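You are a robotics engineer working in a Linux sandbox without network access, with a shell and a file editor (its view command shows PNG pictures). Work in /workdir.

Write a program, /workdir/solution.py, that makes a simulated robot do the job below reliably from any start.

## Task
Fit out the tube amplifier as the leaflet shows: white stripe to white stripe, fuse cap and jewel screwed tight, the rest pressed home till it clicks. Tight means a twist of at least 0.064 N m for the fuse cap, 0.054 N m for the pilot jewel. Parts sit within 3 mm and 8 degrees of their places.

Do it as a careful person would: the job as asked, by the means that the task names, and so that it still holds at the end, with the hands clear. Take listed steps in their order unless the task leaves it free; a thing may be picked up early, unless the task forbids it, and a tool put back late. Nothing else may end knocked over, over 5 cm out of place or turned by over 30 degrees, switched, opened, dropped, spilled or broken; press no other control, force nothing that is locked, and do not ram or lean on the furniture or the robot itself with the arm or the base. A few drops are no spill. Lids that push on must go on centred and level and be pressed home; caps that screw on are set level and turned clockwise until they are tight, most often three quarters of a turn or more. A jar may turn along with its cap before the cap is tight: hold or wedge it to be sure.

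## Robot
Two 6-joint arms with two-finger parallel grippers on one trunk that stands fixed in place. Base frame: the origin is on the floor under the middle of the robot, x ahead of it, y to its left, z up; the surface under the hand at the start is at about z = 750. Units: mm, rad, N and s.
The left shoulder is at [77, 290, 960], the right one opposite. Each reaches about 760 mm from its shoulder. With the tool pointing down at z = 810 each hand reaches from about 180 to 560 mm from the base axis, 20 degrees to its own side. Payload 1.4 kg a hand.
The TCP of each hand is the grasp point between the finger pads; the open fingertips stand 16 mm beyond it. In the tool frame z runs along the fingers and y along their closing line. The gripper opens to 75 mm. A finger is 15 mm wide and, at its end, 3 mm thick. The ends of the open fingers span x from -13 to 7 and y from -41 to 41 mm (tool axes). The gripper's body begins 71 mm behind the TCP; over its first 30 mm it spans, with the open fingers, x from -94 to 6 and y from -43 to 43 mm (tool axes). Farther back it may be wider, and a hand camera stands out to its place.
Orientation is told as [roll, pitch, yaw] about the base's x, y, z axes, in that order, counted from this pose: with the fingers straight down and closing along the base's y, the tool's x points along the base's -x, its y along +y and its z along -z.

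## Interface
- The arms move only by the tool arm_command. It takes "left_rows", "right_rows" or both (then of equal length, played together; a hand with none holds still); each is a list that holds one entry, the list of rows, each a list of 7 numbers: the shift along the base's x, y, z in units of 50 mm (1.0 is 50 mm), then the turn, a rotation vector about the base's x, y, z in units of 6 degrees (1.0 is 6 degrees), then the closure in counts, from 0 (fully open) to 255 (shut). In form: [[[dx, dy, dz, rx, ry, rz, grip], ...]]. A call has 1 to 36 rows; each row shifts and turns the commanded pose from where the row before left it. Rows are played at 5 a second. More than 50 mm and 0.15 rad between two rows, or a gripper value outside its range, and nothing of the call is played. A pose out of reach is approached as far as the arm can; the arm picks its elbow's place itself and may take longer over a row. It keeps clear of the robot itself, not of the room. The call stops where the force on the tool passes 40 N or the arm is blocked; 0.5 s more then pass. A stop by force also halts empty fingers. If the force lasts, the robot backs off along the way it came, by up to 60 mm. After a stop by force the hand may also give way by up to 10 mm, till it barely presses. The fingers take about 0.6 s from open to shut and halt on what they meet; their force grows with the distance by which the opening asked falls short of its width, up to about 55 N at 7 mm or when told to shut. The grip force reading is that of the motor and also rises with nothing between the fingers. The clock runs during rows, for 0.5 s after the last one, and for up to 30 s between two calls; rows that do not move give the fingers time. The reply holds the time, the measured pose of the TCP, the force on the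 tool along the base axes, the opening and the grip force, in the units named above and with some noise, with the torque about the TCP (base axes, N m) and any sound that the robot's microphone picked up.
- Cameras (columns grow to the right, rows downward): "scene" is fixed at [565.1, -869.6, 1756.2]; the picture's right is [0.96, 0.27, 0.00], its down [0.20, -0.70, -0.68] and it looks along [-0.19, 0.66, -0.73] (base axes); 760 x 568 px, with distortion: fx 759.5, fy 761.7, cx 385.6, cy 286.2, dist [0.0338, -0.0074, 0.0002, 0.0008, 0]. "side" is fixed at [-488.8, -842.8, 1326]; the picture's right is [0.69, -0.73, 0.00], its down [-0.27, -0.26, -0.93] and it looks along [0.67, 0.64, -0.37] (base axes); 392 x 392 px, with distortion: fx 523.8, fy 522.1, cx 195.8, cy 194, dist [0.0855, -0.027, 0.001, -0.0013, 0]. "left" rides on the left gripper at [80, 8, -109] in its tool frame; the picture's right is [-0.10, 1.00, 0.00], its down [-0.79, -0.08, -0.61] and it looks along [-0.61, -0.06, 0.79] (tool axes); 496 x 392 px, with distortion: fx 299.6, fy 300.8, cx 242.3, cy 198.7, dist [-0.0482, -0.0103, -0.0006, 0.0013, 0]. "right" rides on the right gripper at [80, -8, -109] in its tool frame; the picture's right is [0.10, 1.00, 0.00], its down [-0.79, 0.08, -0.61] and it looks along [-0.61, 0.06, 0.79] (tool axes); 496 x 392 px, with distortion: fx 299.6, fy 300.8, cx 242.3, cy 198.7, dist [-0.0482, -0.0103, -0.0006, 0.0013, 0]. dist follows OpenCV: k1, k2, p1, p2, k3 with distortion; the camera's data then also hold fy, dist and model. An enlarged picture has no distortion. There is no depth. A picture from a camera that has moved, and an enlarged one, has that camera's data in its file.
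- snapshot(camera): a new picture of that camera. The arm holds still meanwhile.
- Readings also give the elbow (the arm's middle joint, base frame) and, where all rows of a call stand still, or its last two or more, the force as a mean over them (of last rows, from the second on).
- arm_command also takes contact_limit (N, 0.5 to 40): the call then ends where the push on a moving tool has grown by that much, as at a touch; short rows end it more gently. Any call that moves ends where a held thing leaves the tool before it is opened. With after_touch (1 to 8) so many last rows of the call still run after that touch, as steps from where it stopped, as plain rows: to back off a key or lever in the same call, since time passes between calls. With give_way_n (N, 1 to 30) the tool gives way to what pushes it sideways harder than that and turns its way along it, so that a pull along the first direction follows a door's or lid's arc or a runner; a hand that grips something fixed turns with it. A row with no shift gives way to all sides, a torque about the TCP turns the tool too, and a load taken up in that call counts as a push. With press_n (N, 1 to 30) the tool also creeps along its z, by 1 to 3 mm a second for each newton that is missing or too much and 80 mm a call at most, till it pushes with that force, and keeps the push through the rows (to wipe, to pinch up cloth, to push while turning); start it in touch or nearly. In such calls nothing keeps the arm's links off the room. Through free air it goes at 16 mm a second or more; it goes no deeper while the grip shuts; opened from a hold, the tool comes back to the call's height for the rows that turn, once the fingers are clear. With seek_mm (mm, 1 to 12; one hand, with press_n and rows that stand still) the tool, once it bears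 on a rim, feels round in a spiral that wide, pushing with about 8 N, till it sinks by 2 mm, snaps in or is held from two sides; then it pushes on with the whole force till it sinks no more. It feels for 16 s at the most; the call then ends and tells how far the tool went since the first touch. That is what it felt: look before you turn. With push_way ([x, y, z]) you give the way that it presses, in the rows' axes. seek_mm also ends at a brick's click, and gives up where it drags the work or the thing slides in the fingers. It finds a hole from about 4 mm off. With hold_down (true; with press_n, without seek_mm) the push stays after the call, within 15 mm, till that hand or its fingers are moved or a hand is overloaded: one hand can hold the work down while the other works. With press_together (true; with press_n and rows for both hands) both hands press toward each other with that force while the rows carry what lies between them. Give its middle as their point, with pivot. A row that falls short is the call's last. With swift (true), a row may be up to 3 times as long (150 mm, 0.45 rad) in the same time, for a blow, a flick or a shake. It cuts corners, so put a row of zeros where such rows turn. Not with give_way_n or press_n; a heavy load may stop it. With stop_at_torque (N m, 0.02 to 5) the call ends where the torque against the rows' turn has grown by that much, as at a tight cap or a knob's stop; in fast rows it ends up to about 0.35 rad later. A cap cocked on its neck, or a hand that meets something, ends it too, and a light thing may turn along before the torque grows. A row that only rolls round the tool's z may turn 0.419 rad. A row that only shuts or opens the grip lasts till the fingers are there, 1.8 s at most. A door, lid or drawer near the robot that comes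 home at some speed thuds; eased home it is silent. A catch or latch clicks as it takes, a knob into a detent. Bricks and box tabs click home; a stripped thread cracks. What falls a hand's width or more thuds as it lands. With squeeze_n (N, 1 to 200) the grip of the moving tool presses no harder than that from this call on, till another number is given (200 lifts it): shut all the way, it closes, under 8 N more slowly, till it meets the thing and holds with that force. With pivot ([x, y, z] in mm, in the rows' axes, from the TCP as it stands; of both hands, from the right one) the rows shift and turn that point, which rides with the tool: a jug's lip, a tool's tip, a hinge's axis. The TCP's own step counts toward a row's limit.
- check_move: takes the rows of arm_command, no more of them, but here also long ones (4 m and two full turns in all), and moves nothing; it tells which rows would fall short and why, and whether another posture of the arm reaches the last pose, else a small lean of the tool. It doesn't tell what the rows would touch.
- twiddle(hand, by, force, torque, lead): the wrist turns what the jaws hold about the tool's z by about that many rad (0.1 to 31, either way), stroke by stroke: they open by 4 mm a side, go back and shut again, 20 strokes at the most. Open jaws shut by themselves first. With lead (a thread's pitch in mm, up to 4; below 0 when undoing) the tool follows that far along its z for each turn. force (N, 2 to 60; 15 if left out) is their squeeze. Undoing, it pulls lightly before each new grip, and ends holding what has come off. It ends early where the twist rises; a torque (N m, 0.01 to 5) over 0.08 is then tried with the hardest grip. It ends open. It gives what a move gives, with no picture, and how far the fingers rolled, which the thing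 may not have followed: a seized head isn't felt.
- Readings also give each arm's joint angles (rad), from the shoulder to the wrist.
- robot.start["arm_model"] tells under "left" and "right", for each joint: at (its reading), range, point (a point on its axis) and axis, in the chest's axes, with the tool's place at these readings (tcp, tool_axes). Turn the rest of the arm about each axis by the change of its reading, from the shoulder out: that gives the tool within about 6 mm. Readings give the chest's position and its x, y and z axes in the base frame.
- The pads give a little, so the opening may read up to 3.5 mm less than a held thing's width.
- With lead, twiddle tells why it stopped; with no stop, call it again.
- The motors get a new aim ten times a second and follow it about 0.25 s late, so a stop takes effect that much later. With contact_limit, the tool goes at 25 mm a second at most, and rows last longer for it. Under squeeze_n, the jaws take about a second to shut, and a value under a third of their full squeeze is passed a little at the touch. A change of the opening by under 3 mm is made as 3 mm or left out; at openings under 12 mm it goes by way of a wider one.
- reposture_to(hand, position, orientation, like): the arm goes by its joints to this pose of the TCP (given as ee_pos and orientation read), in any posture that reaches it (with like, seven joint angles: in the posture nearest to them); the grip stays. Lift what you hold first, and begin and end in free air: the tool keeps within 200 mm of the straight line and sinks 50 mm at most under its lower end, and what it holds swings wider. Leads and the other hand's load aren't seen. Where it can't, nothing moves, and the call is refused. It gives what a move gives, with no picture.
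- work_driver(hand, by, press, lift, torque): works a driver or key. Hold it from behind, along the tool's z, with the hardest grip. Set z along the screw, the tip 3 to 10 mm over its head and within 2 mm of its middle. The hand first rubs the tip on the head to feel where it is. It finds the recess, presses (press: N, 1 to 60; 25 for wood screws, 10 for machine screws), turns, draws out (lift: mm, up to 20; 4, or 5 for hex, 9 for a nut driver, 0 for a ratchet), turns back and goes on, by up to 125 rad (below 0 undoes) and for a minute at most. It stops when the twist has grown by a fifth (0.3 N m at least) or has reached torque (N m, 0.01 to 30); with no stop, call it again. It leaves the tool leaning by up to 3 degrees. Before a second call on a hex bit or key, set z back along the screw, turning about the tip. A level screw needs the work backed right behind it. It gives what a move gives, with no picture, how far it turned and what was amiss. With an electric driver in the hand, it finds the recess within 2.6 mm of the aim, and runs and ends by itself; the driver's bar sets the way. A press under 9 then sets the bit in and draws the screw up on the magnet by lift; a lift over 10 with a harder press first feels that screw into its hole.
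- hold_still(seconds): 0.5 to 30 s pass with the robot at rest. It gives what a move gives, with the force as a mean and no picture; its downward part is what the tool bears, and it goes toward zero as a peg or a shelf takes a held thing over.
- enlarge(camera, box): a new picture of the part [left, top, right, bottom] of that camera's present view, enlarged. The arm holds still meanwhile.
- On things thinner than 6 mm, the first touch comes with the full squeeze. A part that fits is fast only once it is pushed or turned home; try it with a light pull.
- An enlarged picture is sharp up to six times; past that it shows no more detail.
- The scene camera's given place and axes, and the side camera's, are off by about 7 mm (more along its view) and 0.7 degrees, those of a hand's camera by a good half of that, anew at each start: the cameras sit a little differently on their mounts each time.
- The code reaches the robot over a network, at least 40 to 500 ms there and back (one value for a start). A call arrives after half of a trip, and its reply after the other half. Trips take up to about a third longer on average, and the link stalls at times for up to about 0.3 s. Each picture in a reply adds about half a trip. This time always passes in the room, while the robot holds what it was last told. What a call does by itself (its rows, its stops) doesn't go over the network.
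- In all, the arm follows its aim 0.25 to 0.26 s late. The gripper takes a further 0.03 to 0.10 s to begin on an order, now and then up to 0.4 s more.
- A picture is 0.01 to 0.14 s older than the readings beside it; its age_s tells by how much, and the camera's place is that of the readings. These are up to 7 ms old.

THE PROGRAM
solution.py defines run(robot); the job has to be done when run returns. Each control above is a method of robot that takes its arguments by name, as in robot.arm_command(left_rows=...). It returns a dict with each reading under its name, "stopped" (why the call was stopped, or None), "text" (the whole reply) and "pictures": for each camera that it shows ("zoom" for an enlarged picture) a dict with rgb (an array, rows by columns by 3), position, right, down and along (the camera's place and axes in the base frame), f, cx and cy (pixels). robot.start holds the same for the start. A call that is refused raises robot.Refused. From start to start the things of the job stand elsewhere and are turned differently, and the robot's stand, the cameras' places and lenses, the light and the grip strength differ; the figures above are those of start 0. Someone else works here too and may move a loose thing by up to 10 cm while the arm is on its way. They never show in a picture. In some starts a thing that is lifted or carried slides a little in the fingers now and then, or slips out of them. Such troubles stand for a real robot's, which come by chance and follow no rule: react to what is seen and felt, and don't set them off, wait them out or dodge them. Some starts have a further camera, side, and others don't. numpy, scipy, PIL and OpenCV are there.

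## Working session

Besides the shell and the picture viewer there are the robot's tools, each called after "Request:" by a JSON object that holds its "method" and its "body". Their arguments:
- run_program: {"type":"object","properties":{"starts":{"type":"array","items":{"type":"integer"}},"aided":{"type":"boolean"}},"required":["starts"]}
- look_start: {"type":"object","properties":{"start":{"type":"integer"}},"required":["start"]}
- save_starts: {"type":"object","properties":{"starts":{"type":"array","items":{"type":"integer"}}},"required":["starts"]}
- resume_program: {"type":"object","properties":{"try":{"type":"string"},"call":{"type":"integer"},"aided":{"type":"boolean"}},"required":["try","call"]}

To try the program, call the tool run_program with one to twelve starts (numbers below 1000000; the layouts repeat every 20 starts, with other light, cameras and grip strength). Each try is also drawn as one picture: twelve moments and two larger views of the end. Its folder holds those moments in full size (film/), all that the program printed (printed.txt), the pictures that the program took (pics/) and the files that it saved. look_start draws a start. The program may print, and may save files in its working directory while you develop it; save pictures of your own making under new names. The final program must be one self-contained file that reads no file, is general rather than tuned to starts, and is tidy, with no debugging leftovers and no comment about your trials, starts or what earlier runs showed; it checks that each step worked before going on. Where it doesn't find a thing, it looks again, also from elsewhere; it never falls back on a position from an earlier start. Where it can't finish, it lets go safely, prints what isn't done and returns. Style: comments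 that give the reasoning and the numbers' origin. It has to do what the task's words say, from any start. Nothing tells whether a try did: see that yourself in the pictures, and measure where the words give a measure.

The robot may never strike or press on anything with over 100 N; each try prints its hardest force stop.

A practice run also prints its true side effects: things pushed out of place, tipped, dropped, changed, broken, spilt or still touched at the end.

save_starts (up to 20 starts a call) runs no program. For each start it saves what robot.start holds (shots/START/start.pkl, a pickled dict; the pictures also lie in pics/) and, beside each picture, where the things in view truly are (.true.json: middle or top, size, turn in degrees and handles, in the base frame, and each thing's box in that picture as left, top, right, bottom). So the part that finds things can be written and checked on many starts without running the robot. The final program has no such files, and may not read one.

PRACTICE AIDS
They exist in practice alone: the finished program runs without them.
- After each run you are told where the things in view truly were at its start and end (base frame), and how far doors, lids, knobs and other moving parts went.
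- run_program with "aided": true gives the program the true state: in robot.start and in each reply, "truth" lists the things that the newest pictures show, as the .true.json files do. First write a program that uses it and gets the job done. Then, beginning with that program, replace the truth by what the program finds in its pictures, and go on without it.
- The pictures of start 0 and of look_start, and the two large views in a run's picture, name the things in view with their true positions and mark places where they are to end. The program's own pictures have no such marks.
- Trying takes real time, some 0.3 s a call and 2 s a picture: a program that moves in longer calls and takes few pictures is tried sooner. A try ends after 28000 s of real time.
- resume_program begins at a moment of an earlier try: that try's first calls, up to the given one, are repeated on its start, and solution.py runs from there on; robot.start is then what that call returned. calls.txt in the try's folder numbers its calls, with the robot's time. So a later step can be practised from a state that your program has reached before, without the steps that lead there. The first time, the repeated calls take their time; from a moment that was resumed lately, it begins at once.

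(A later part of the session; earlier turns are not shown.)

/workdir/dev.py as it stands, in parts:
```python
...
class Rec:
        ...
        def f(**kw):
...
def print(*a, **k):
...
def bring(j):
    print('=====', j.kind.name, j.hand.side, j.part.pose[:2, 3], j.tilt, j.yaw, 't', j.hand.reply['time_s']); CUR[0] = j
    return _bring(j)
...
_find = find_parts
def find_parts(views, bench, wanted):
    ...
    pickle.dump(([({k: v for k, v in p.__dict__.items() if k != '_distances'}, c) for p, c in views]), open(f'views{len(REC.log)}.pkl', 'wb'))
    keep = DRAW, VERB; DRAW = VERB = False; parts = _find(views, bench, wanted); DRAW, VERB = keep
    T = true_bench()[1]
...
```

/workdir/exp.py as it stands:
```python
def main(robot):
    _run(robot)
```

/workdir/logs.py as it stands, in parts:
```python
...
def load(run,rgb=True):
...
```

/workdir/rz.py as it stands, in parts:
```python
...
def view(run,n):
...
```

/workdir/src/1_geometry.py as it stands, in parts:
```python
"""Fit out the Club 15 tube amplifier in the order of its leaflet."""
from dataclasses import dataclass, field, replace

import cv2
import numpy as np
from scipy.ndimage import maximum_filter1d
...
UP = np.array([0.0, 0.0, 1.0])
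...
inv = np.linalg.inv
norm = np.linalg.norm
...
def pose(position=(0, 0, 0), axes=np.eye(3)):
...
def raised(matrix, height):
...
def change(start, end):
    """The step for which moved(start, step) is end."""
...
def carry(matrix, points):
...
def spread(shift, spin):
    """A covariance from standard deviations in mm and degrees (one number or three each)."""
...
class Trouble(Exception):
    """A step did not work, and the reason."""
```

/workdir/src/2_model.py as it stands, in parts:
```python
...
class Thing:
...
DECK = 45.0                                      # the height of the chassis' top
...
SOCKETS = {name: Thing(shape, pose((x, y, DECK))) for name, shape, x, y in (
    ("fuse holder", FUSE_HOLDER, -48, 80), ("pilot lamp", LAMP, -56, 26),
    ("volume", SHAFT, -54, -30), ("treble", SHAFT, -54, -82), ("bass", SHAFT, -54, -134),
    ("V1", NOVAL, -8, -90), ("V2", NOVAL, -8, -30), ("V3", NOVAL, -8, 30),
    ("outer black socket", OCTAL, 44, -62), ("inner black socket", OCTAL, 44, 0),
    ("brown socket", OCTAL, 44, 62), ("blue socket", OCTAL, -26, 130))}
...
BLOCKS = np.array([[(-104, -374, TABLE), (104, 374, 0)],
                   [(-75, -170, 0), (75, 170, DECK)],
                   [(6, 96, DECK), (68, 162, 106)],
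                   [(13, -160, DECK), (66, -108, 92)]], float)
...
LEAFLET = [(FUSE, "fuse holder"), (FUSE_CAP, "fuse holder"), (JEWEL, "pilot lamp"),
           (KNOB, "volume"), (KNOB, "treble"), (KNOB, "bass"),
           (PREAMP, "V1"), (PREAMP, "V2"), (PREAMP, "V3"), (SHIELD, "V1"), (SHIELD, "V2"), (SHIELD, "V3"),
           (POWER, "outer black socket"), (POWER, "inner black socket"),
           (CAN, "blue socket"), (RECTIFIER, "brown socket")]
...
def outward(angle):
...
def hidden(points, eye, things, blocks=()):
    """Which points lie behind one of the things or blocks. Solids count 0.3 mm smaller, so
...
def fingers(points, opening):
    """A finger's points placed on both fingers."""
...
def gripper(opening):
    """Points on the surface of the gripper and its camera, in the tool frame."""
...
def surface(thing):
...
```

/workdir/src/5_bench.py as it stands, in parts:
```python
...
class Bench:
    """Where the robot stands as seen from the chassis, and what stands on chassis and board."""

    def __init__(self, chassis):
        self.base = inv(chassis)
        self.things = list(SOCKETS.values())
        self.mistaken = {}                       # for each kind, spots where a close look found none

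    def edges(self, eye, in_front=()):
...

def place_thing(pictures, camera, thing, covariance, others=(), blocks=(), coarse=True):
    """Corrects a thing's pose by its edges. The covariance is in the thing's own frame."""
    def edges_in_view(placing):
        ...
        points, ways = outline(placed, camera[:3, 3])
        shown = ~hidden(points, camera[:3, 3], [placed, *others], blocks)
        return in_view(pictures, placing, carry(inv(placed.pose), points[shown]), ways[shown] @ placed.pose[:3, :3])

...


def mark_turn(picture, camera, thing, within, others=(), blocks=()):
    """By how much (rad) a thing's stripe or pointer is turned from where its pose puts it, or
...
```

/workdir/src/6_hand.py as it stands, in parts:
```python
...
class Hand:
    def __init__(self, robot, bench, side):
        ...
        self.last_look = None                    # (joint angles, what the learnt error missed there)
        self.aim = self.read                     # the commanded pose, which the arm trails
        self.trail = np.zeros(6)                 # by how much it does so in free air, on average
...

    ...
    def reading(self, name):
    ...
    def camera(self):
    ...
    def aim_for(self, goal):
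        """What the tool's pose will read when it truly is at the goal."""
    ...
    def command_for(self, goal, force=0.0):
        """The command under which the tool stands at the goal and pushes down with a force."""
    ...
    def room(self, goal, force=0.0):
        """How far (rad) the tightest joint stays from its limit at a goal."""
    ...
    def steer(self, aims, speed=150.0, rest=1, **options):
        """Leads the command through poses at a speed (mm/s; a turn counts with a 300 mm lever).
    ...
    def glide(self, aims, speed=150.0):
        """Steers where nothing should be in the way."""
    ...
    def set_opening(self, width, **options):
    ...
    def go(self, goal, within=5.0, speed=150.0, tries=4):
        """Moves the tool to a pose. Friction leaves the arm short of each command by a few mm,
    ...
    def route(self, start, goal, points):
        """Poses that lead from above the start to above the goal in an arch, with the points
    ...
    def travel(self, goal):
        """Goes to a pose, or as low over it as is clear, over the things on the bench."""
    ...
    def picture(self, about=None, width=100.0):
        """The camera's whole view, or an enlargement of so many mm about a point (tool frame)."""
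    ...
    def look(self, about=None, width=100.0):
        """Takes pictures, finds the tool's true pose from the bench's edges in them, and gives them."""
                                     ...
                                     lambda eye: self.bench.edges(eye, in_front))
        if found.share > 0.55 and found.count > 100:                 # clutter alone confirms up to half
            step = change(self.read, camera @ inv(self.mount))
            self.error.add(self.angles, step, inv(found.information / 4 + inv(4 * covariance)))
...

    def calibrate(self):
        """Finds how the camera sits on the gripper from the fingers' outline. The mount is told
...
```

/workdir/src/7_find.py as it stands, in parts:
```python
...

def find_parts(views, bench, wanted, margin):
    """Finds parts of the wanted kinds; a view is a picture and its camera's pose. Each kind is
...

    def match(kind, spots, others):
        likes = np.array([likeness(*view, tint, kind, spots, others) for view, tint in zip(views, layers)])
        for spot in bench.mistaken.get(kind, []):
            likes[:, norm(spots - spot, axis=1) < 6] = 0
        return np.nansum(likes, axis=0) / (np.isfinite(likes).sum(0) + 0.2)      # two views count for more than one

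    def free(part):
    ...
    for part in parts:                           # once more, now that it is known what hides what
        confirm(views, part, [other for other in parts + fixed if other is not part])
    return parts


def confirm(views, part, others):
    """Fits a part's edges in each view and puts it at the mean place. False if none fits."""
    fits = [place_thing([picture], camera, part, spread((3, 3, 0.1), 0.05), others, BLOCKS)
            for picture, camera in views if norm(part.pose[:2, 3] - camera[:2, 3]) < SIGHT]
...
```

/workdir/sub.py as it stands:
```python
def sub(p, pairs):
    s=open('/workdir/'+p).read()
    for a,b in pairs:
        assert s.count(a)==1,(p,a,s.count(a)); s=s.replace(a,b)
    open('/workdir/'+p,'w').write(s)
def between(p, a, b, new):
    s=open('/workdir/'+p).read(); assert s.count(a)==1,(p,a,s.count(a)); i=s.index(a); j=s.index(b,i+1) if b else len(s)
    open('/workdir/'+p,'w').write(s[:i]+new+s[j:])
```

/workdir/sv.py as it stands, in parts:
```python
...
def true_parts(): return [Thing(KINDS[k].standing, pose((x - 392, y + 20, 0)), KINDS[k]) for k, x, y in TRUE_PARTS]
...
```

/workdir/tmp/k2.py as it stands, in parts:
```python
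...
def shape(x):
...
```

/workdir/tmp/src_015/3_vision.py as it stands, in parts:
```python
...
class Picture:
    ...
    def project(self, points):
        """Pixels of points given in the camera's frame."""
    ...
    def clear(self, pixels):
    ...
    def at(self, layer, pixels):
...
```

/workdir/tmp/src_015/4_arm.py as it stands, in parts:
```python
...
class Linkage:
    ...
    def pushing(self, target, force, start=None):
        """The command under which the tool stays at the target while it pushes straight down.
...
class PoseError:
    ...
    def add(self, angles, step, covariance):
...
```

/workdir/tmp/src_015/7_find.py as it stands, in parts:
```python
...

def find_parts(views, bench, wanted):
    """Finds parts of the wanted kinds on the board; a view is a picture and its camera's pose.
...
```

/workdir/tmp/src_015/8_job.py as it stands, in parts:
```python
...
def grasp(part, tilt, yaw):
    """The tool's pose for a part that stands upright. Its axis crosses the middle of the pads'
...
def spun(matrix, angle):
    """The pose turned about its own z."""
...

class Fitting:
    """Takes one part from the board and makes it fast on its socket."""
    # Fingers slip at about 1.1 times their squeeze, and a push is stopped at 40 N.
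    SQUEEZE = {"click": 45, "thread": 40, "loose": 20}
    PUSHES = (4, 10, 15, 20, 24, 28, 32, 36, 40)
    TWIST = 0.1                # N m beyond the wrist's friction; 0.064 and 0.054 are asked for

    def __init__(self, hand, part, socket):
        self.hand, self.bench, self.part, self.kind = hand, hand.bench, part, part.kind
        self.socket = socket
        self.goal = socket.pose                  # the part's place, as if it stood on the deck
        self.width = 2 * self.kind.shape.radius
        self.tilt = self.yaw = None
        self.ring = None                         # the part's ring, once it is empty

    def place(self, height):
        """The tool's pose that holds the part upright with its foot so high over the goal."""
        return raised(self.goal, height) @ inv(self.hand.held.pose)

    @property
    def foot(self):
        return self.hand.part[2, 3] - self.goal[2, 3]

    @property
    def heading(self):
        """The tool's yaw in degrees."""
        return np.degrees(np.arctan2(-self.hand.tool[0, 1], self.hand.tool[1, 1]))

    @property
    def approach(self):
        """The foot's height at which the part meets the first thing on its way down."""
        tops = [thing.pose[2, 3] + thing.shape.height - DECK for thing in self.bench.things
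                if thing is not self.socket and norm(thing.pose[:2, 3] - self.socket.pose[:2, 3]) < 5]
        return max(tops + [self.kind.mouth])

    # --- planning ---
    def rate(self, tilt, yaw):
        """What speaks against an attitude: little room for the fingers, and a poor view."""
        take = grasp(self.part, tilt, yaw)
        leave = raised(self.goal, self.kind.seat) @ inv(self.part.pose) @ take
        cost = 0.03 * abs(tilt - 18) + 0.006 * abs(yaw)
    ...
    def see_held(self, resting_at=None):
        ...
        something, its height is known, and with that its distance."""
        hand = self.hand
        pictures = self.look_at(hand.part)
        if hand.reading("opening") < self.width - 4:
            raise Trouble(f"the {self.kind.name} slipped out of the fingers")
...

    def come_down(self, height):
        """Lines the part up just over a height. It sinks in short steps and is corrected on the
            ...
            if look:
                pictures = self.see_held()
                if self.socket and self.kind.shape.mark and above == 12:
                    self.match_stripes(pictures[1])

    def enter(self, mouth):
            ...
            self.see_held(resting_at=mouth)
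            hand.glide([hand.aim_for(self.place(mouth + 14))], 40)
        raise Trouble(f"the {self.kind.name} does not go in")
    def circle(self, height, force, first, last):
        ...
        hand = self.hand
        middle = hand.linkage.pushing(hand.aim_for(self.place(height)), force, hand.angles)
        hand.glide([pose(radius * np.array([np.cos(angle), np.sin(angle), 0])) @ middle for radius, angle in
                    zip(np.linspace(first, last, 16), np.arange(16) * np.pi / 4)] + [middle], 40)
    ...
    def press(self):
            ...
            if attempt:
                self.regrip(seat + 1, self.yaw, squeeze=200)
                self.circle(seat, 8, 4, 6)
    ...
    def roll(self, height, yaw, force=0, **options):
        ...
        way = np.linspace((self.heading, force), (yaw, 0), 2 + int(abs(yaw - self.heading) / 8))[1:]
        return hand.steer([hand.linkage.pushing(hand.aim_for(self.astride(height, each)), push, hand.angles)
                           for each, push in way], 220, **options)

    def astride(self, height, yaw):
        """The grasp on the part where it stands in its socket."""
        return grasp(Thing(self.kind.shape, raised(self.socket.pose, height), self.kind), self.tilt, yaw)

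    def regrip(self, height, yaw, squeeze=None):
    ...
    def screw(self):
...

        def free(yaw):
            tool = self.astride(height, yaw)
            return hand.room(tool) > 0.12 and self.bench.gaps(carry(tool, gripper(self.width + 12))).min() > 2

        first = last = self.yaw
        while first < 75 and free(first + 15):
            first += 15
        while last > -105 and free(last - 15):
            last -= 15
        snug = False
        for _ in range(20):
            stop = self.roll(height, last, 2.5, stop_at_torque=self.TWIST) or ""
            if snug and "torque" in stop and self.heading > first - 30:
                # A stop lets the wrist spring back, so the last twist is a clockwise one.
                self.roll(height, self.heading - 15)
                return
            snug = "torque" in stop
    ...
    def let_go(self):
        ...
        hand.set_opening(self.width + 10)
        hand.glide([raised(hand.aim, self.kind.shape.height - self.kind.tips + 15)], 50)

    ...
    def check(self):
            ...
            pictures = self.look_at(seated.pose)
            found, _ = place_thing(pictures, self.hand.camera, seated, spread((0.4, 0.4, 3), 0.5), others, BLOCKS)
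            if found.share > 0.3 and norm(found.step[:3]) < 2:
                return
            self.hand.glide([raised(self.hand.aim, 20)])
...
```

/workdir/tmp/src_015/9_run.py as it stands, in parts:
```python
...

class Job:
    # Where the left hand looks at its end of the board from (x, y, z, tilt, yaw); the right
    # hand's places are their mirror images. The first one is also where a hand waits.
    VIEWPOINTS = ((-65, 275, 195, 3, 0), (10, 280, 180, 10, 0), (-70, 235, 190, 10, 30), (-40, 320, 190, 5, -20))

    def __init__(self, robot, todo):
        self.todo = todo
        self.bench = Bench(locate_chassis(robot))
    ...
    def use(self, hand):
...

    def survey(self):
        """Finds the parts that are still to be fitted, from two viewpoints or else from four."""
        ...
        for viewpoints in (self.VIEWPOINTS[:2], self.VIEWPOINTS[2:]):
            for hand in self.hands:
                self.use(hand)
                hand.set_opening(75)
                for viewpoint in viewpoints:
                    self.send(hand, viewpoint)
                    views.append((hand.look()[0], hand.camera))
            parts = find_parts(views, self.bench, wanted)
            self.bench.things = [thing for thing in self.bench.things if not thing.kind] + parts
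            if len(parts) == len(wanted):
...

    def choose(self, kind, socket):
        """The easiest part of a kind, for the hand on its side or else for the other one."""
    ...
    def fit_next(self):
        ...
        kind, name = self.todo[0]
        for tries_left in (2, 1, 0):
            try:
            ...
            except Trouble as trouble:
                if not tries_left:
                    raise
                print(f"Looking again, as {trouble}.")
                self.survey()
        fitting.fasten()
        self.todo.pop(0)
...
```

```bash
cd /workdir && python3 - <<'E'
from sub import *
between('src/5_bench.py','def mark_turn',None,'''def mark_turn(picture, camera, thing, within, others=()):
    """By how much (rad) a thing's stripe or pointer is turned from where its pose puts it, or
    None if it doesn't show within so many degrees. The marks are 1.4 to 3.6 mm wide."""
    x, z, sign = thing.shape.mark
    degrees = np.arange(-180, 180)
    points = carry(thing.pose, x * outward(np.radians(degrees)) + z * UP)
    pixels = picture.project(carry(inv(camera), points))
    tone = sign * np.log(picture.at(cv2.GaussianBlur(picture.rgb, (0, 0), 1.5), pixels).min(1) + 8)
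    shown = picture.clear(pixels) & ~hidden(points, camera[:3, 3], [thing, *others], BLOCKS)
    flank = int(np.degrees(3.8 / abs(x)))
    contrast = tone - np.maximum(np.roll(tone, flank), np.roll(tone, -flank))
    contrast *= shown & np.roll(shown, flank) & np.roll(shown, -flank) & (abs(degrees) <= within + flank)
    peak = np.argmax(contrast)
    near = peak + np.arange(-flank, flank + 1)
    # A mark's contrast is 1 to 2, a glint's up to 0.5. A mark that is partly hidden reads askew.
    if contrast[peak] < 0.65 or not shown[(peak + np.array([-1.5, 1.5]) * flank).astype(int) % 360].all():
        return None
    return np.radians(near[contrast[near % 360] > contrast[peak] / 2].mean() - 180)

''')
sub('src/5_bench.py',[('''        self.mistaken = {}                       # for each kind, spots where a close look found none
''','''        self.misses = []                         # (kind, spot) where a close look found no such part
'''),
('def place_thing(pictures, camera, thing, covariance, others=(), blocks=(), coarse=True):','def place_thing(pictures, camera, thing, covariance, others, coarse=True):'),
('[placed, *others], blocks)','[placed, *others], BLOCKS)')])
sub('src/7_find.py',[('''        for spot in bench.mistaken.get(kind, []):
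            likes[:, norm(spots - spot, axis=1) < 6] = 0
        return np.nansum(likes, axis=0) / (np.isfinite(likes).sum(0) + 0.2)      # two views count for more than one
''','''        misses = sum(norm(spots - spot, axis=1) < 6 for missed, spot in bench.misses if missed is kind)
        # Two views count for more than one. What misled twice is not believed again.
        return np.nansum(likes, axis=0) / (np.isfinite(likes).sum(0) + 0.2) * (misses < 2)
'''),
('''        confirm(views, part, [other for other in parts + fixed if other is not part])
    return parts''','''        confirm(views, part, [other for other in parts + fixed if other is not part])
    return [replace(part, shape=part.kind.standing) for part in parts]'''),
('spread((3, 3, 0.1), 0.05), others, BLOCKS)','spread((3, 3, 0.1), 0.05), others)')])
sub('src/6_hand.py',[('''        if found.share > 0.55 and found.count > 100:                 # clutter alone confirms up to half
''','''        # Clutter alone confirms up to half of the edges; so poor a fit may only bear out the guess.
        good = found.count > 100 and found.share > (0.4 if norm(found.step[:3]) < 3 else 0.58)
        self.blind = 0 if good else self.blind + 1
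        if self.blind >= 3:
            raise Trouble(f"the {self.side} camera does not find the chassis")
        if good:
'''),
('''        self.aim = self.read                     # the commanded''','''        self.blind = 0                           # looks in a row that failed
        self.aim = self.read                     # the commanded''')])
between('src/8_job.py','class Fitting:','    def come_down','''class Fitting:
    """Takes one part from the board and makes it fast on its socket."""
    # Fingers slip at about 1.1 times their squeeze, and a push is stopped at 40 N.
    SQUEEZE = {"click": 45, "thread": 40, "loose": 20}
    PUSHES = (4, 10, 15, 20, 24, 28, 32, 36, 40)
    TWIST = 0.1                # N m beyond the wrist's friction; 0.064 and 0.054 are asked for

    def __init__(self, hand, part, socket):
        self.hand, self.bench, self.part, self.kind = hand, hand.bench, part, part.kind
        self.socket = socket
        self.goal = socket.pose                  # the part's place, as if it stood on the deck
        self.width = 2 * self.kind.shape.radius
        self.over = self.kind.shape.height - self.kind.tips + 12     # this far up, the fingers are clear of it
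        self.tilt = self.yaw = None              # the tool's attitude at the part, in degrees
        self.swing = None                        # rad: how a part without a mark is turned on the way
        self.spare = None                        # how much wider than the part the fingers open
        self.ring = None                         # the part's ring, once it is empty

    @property
    def grip(self):
        return grasp(self.part, self.tilt, self.yaw)

    def astride(self, height, yaw, tilt=None):
        """The grasp on the part where it stands in its socket."""
        seated = Thing(self.kind.shape, raised(self.socket.pose, height), self.kind)
        return grasp(seated, self.tilt if tilt is None else tilt, yaw)

    def place(self, height):
        """The tool's pose that holds the part upright with its foot so high over the goal."""
        return raised(self.goal, height) @ inv(self.hand.held.pose)

    @property
    def foot(self):
        return self.hand.part[2, 3] - self.goal[2, 3]

    @property
    def heading(self):
        """The tool's yaw in degrees."""
        return np.degrees(np.arctan2(-self.hand.tool[0, 1], self.hand.tool[1, 1]))

    @property
    def approach(self):
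        """The foot's height at which the part meets the first thing on its way down."""
        tops = [thing.pose[2, 3] + thing.shape.height - DECK for thing in self.bench.things
                if thing is not self.socket and norm(thing.pose[:2, 3] - self.socket.pose[:2, 3]) < 5]
        return max(tops + [self.kind.mouth])

    # --- planning ---
    def rate(self, tool, thing, spare, least):
        """What speaks against a pose of the tool at a thing: little room, and a poor view."""
        gaps = self.bench.gaps(carry(tool, gripper(self.width + spare)), [thing])
        if gaps.min() < least:
            return np.inf
        eye = (raised(tool, 15) @ self.hand.mount)[:3, 3]
        others = [other for other in self.bench.things if norm(other.pose[:2, 3] - thing.pose[:2, 3]) > 5]
        unseen = hidden(carry(thing.pose, circle(12, 14)[0]), eye, others, BLOCKS).mean()
        return 10 * np.exp(-gaps / 3).sum() + 3 * unseen

    def options(self, spare, least, tight):
        """(cost, tilt, yaw at the part, yaw at the socket), cheapest first. A part with a mark
        turns by just what the mark is off. A threaded one may turn freely, but is best carried
        with the tool upright, as it is screwed. In a tight spot, all else is tried too."""
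        mark, thread = self.kind.shape.mark, self.kind.fixing == "thread"
        off = np.degrees(change(self.goal, self.part.pose)[5]) if mark else 0
        yaws, options = range(-120, 121, 15), []
        for tilt in (0,) if thread and not tight else (0, 10, 15, 20, 25, 30, 35, 40):
            takes = {yaw: self.rate(grasp(self.part, tilt, yaw), self.part, spare, least) for yaw in yaws}
            leaves = {yaw: self.rate(self.astride(self.kind.seat, yaw - off, tilt), self.socket, 10, least)
                      for yaw in yaws}
            for first in yaws:
                for last in yaws if not mark and (thread or tight) else [first]:
                    # At a tilt of 18 degrees the camera has the best view of a part's foot. A
                    # stripe shows only from the front.
                    cost = takes[first] + leaves[last] + 0.03 * abs(tilt - 18) + 0.003 * (abs(first) + abs(last))
                    cost += 0.003 * abs(first - last) + (0.05 * max(0, abs(last) - 50) if mark else 0)
                    options.append((cost, tilt, first, last - off))
        return sorted(option for option in options if option[0] < np.inf)

    def plan(self):
        """Chooses the cheapest option that the arm reaches all the way, and gives its cost."""
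        hand, kind = self.hand, self.kind

        @cache
        def takes(tilt, yaw):
            return hand.room(grasp(self.part, tilt, yaw)) > 0.1

        @cache
        def leaves(tilt, yaw):
            tool = self.astride(kind.seat, yaw, tilt)
            return (hand.room(tool, self.PUSHES[-1] if kind.fixing == "click" else 0) > 0.05
                    and hand.room(raised(tool, kind.shape.height)) > 0.1)

        for self.spare, least, tight in ((14, 2.5, False), (8, 1.0, True)):
            for cost, self.tilt, self.yaw, last in self.options(self.spare, least, tight):
                if takes(self.tilt, self.yaw) and leaves(self.tilt, last):
                    held = Thing(kind.shape, inv(self.grip) @ self.part.pose)
                    points = np.vstack([gripper(self.width), surface(held)])
                    way = hand.route(self.grip, self.astride(self.approach + 15, last), points)
                    if all(hand.room(each) > 0.1 for each in way):
                        self.swing = 0 if kind.shape.mark else np.radians(last - self.yaw)
                        return cost + 100 * tight
        return np.inf

    # --- seeing ---
    def look_at(self, matrix):
        """A look with a close-up of the part, as if it had this pose."""
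        height = self.kind.shape.height
        return self.hand.look(carry(matrix, 0.4 * height * UP), 0.8 * height + 45)

    def others(self):
        return [thing for thing in self.bench.things if thing is not self.part]

    def see_standing(self, slack, within=10):
        """Measures the part where it stands, within some mm and degrees of where it was, and tells
        whether its mark showed. Flutes tell the turn finely; a pointer then only says which is which."""
        part, flutes = self.part, self.kind.shape.flutes
        pictures = self.look_at(part.pose)
        covariance = spread((slack, slack, 0.15), (0.1, 0.1, 4 * slack if flutes else 0.1))
        found, seen = place_thing(pictures, self.hand.camera, part, covariance, self.others())
        if found.share < 0.4:
            self.bench.misses.append((self.kind, part.pose[:3, 3]))
            raise Trouble(f"the {self.kind.name} is not where it stood")
        part.pose = spun(pose((*seen[:2, 3], part.pose[2, 3]), part.pose[:3, :3]), found.step[5] * bool(flutes))
        turned = self.kind.shape.mark and mark_turn(pictures[1], self.hand.camera, part, within, self.others())
        if turned:
            pitch = 2 * np.pi / flutes if flutes else 1e-3
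            part.pose = spun(part.pose, pitch * round(turned / pitch))
        return turned is not None

    def see_held(self, resting_at=None):
        """Measures how the part sits in the fingers. One view tells its distance poorly, so a
        slide is taken only if it explains the pictures much better. Where the part rests on
        something, its height is known, and with that its distance."""
        hand = self.hand
        pictures = self.look_at(hand.part)
        if hand.reading("opening") < self.width - 4:
            raise Trouble(f"the {self.kind.name} slipped out of the fingers")
        guess = Thing(self.kind.shape, hand.part)
        near, far = spread(0.6, (0.8, 0.8, 0.1)), spread((2.5, 2.5, 6), (4, 4, 0.1))
        if resting_at is not None:
            guess.pose, near = raised(guess.pose, resting_at - self.foot), spread((1.5, 1.5, 0.25), (1.5, 1.5, 0.1))
        fits = [place_thing(pictures, hand.camera, guess, covariance, self.others(), coarse)
                for covariance, coarse in ((near, False), (far, True))]
        found, seen = fits[int(fits[1][0].share > fits[0][0].share + 0.18)]
        if found.share > 0.35:
            hand.held.pose = inv(hand.tool) @ seen

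    # --- doing ---
    def shut(self, squeeze=None):
        self.hand.set_opening(0, squeeze_n=squeeze or self.SQUEEZE[self.kind.fixing])
        if abs(self.hand.reading("opening") - self.width + 1) > 3:
            raise Trouble(f"the fingers did not close on the {self.kind.name}")

    def hover(self):
        """Goes over the part and sees that it is still there. A mark that doesn't show is sought
        from other sides; if it stands turned, the grasp is planned anew."""
        hand, planned = self.hand, self.part.pose
        hand.set_opening(self.width + self.spare)
        for aside in (0, 45, -45, 90, -90):
            tool = raised(grasp(self.part, self.tilt, self.yaw + aside), self.over)
            if aside == 0 or hand.room(tool) > 0.1:
                hand.travel(tool)
                if self.see_standing(3, 180) or not self.kind.shape.mark:
                    break
        else:
            raise Trouble(f"the {self.kind.name}'s mark does not show")
        step = change(planned, self.part.pose)
        if aside or norm(step[:2]) > 2.5 or abs(step[5]) > np.radians(6):
            if self.plan() == np.inf:
                raise Trouble(f"the {self.kind.name} is out of reach as it stands")
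            hand.set_opening(self.width + self.spare)
            hand.travel(raised(self.grip, self.over))
            hand.look()

    def take(self):
        hand, part = self.hand, self.part
        self.hover()
        hand.go(raised(self.grip, self.over), 3)
        self.see_standing(1)
        hand.go(raised(self.grip, self.over - 6), 1.5)
        hand.go(self.grip, 1.5, speed=60)
        self.see_standing(0.5)
        hand.go(self.grip, 1.2, speed=60)
        self.shut()
        self.see_standing(0.7)
        part.pose = spun(part.pose, -self.swing)
        hand.held = Thing(self.kind.shape, inv(hand.tool) @ part.pose)
        self.bench.things.remove(part)
        if self.kind.ring:
            self.ring = Thing(self.kind.ring, part.pose)
            self.bench.things.append(self.ring)
        hand.glide([raised(hand.aim, 25)], 50)

''')
sub('src/8_job.py',[('''                pictures = self.see_held()
                if self.socket and self.kind.shape.mark and above == 12:
                    self.match_stripes(pictures[1])
''','''                self.see_held()
'''),
('''        middle = hand.linkage.pushing(hand.aim_for(self.place(height)), force, hand.angles)
        hand.glide([pose(radius * np.array([np.cos(angle), np.sin(angle), 0])) @ middle for radius, angle in''',
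'''        middle = hand.command_for(self.place(height), force)
        hand.glide([pose(radius * outward(angle)) @ middle for radius, angle in'''),
('''        hand = self.hand
        aim = hand.aim_for(self.place(height))
        return hand.steer([hand.linkage.pushing(aim, force, hand.angles) for force in forces], 50)''',
'''        return self.hand.steer([self.hand.command_for(self.place(height), force) for force in forces], 50)'''),
('''        return hand.steer([hand.linkage.pushing(hand.aim_for(self.astride(height, each)), push, hand.angles)
                           for each, push in way], 220, **options)

    def astride(self, height, yaw):
        """The grasp on the part where it stands in its socket."""
        return grasp(Thing(self.kind.shape, raised(self.socket.pose, height), self.kind), self.tilt, yaw)
''','''        return hand.steer([hand.command_for(self.astride(height, each), push) for each, push in way], 220, **options)
'''),
('self.regrip(seat + 1, self.yaw, squeeze=200)','self.regrip(seat + 1, self.heading, squeeze=200)'),
('''        def free(yaw):
            tool = self.astride(height, yaw)
            return hand.room(tool) > 0.12 and self.bench.gaps(carry(tool, gripper(self.width + 12))).min() > 2

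        first = last = self.yaw
        while first < 75 and free(first + 15):
            first += 15
        while last > -105 and free(last - 15):
            last -= 15
        snug = False
''','''        def free(yaw):
            tool = self.astride(height, yaw, 0)
            return hand.room(tool) > 0.12 and self.bench.gaps(carry(tool, gripper(self.width + 12))).min() > 2

        stroke = max((list(yaws) for clear, yaws in groupby(range(75, -106, -15), free) if clear), key=len, default=[])
        if len(stroke) < 4:
            raise Trouble(f"there is no room to turn the {self.kind.name}")
        first, last = stroke[0], stroke[-1]
        if self.tilt or not last + 10 < self.heading < first + 20:
            self.let_go()
            self.tilt = 0
            hand.travel(raised(self.astride(height, first), self.over))
            hand.look()
            self.regrip(height, first)
        snug = False
'''),
('raised(hand.aim, self.kind.shape.height - self.kind.tips + 15)','raised(hand.aim, self.over + 3)'),
('spread((0.4, 0.4, 3), 0.5), others, BLOCKS)','spread((0.4, 0.4, 3), 0.5), others)'),
('''            if found.share > 0.3 and norm(found.step[:3]) < 2:
                return''','''            turned = self.kind.shape.mark and mark_turn(pictures[1], self.hand.camera, seated, 30, others)
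            if found.share > 0.3 and norm(found.step[:3]) < 2 and abs(turned or 0) < np.radians(10):
                return'''),
('hand.glide([hand.aim_for(self.place(mouth + 14))], 40)','hand.glide([hand.command_for(self.place(mouth + 14))], 40)'),
])
sub('src/1_geometry.py',[('from dataclasses import dataclass, field, replace\n','from dataclasses import dataclass, field, replace\nfrom functools import cache\nfrom itertools import groupby\n')])
between('src/9_run.py','class Job:','    def __init__','''class Job:
    # Where the left hand looks from (x, y, z, tilt, yaw): at the chassis, and at its end of the
    # board. The right hand's places are their mirror images. A hand waits at the first viewpoint.
    OVERVIEWS = ((-110, 130, 240, 0, 0), (-80, 150, 210, 5, 0), (-70, 170, 210, 5, -25))
    VIEWPOINTS = ((-65, 275, 195, 3, 0), (10, 280, 180, 10, 0), (-70, 235, 190, 10, 30), (-40, 320, 190, 5, -20))

''')
between('src/9_run.py','    def survey','    def choose','''    def survey(self, askew=0):
        """Finds the parts that are still to be fitted: on the board or else up to 10 cm beside it."""
        wanted, views = [kind for kind, _ in self.todo], []
        for hand in self.hands:
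            self.use(hand)
            hand.set_opening(75)
            for viewpoint in self.VIEWPOINTS:
                self.send(hand, np.add(viewpoint, (0, -askew, 0, 0, askew)))
                views.append((hand.look()[0], hand.camera))
        parts = find_parts(views, self.bench, wanted, 0)
        if len(parts) < len(wanted):
            parts = find_parts(views, self.bench, wanted, 90)
        self.bench.things = [thing for thing in self.bench.things if not thing.kind] + parts

''')
sub('src/9_run.py',[('''        for tries_left in (2, 1, 0):''','''        for askew in (0, 12, -12, None):'''),
('''                if not tries_left:''','''                if askew is None:'''),
('''                self.survey()
        fitting''','''                self.survey(askew)
        fitting'''),
('''        for hand in self.hands:
            hand.calibrate()
            hand.look()
        try:
''','''        try:
            for hand in self.hands:
                hand.calibrate()
                for viewpoint in self.OVERVIEWS:
                    if not hand.last_look:
                        self.send(hand, viewpoint)
                        hand.look()
''')])
sub('dev.py',[('def find_parts(views, bench, wanted):','def find_parts(views, bench, wanted, margin):'),('_find(views, bench, wanted)','_find(views, bench, wanted, margin)'),
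("j.tilt, j.yaw, 't'","j.tilt, j.yaw, 'swing', round(np.degrees(j.swing)), 'spare', j.spare, 't'")])
E
cat > t2.py <<'E'
from sv import *
import pickle, time
st = pickle.load(open('shots/0/start.pkl', 'rb'))
class R: start = st
def job():
    j = Job.__new__(Job); j.bench = Bench(pose((392, -20, 759.8))); j.hands = [Hand(R, j.bench, s) for s in ('left', 'right')]
    j.bench.things += true_parts(); return j
def done(j, f):
    j.bench.things.remove(f.part); j.bench.things.append(Thing(f.kind.shape, raised(f.goal, f.kind.seat)))
    if f.kind.ring: j.bench.things.append(Thing(f.kind.ring, f.part.pose))
if __name__ == '__main__':
  j = job()
  for kind, name in LEAFLET:
    t = time.time(); f = j.choose(kind, SOCKETS[name]); t = time.time() - t
    g = lambda tool, th, sp: round(np.sort(j.bench.gaps(carry(tool, gripper(f.width + sp)), [th]))[0], 1)
    L = f.astride(kind.seat, f.yaw + np.degrees(f.swing))
    print(kind.name, name, f.hand.side, f.part.pose[:2, 3], f.tilt, f.yaw, round(np.degrees(f.swing)), f.spare, 'cost', round(f.plan(), 2), 'gaps', g(f.grip, f.part, f.spare), g(L, f.socket, 10), round(t, 1), 's')
    done(j, f)
E
python3 t2.py; grep "=====" runs/015_start40/dev.txt | cut -c6-60 | tr '\n' ';'
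```

```text
fuse fuse holder left [ -4. 215.] 30 0 0 14 cost 0.44 gaps 15.2 25.3 1.3 s
fuse cap fuse holder left [-64. 215.] 0 60 0 14 cost 2.08 gaps 7.0 14.1 0.2 s
jewel pilot lamp left [-64. 277.] 0 -45 45 14 cost 6.08 gaps 4.0 4.2 0.2 s
knob volume right [ -64. -339.] 20 0 0 14 cost 3.98 gaps 4.0 6.4 4.3 s
knob treble right [ -64. -277.] 20 0 0 14 cost 4.01 gaps 4.0 6.4 2.9 s
knob bass right [ -64. -215.] 20 15 0 14 cost 4.12 gaps 4.0 6.4 1.3 s
preamp tube V1 right [   0. -339.] 20 -15 0 14 cost 0.26 gaps 20.9 14.1 4.3 s
preamp tube V2 right [   0. -277.] 20 0 0 14 cost 0.07 gaps 25.2 25.2 2.8 s
preamp tube V3 right [   0. -215.] 20 0 0 14 cost 0.08 gaps 21.0 25.2 1.4 s
shield V1 right [  64. -339.] 20 0 0 14 cost 0.97 gaps 18.6 9.3 4.5 s
shield V2 right [  64. -277.] 20 0 0 14 cost 0.85 gaps 18.6 9.3 2.9 s
shield V3 right [  64. -215.] 20 15 0 14 cost 1.04 gaps 17.8 9.3 1.4 s
power tube outer black socket left [ 62. 339.] 25 -45 0 14 cost 0.69 gaps 16.2 17.2 3.0 s
power tube inner black socket left [ 62. 277.] 20 -15 0 14 cost 0.55 gaps 10.1 18.3 1.4 s
filter can blue socket left [ -4. 339.] 20 0 0 14 cost 0.07 gaps 50.0 21.9 1.5 s
rectifier brown socket left [ 62. 215.] 20 -30 0 14 cost 1.35 gaps 14.8 7.3 1.5 s
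 fuse left [ -3.93 214.89] 30 0 t 27.0; fuse cap left [-63.9  214.92] 0 60 t 85.7; jewel left [-63.71 277.37] 0 -45 t 260.6; knob right [ -64.13 -338.59] 20 0 t 45.7; knob right [ -64.1 -276.6] 20 0 t 461.1; knob right [ -64.05 -214.73] 20 0 t 504.0; preamp tube right [   0.13 -338.74] 20 -15 t 554.2; preamp tube right [   0.05 -276.53] 20 0 t 608.9; preamp tube right [   0.04 -214.67] 20 0 t 661.3; shield right [  64.2  -338.85] 20 0 t 709.1; shield right [  64.17 -276.6 ] 20 0 t 795.1; shield right [  64.27 -214.51] 20 15 t 857.2; power tube left [ 62.19 339.39] 25 -45 t 412.4; power tube left [ 62.38 277.19] 20 -15 t 1054.1; filter can left [ -3.94 339.07] 20 0 t 1107.9; rectifier left [ 62.18 214.84] 20 -30 t 1158.2;
```

```bash
cd /workdir && ls && wc -l src/* && cat build.sh
```

```text
ba0.py
build.sh
calls.py
dev.py
devlib.py
ds.py
exp.py
exp_parts.py
fing.py
fr2.py
fric.py
kin.py
lib.py
logs.py
mont.py
off1.py
off2.py
ph.sh
pics
relook.py
replay.py
runs
rz.py
shots
shp.py
solution.py
src
st1.py
st2.py
st3.py
start0
stiff.py
stiff2.py
stiff3.py
sub.py
summ.py
survey.py
sv.py
t.py
t2.py
tmp
views.py
vw.py
   60 src/1_geometry.py
  220 src/2_model.py
  161 src/3_vision.py
  100 src/4_arm.py
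   97 src/5_bench.py
  186 src/6_hand.py
  142 src/7_find.py
  392 src/8_job.py
  110 src/9_run.py
 1468 total
#!/bin/bash
# ./build.sh exp.py -> dev build ; ./build.sh -> final build
cd /workdir
if [ -n "$1" ]; then cat src/*.py dev.py "$@" > solution.py; else cat src/*.py > solution.py; fi
python3 -c "import ast;ast.parse(open('/workdir/solution.py').read())"
```

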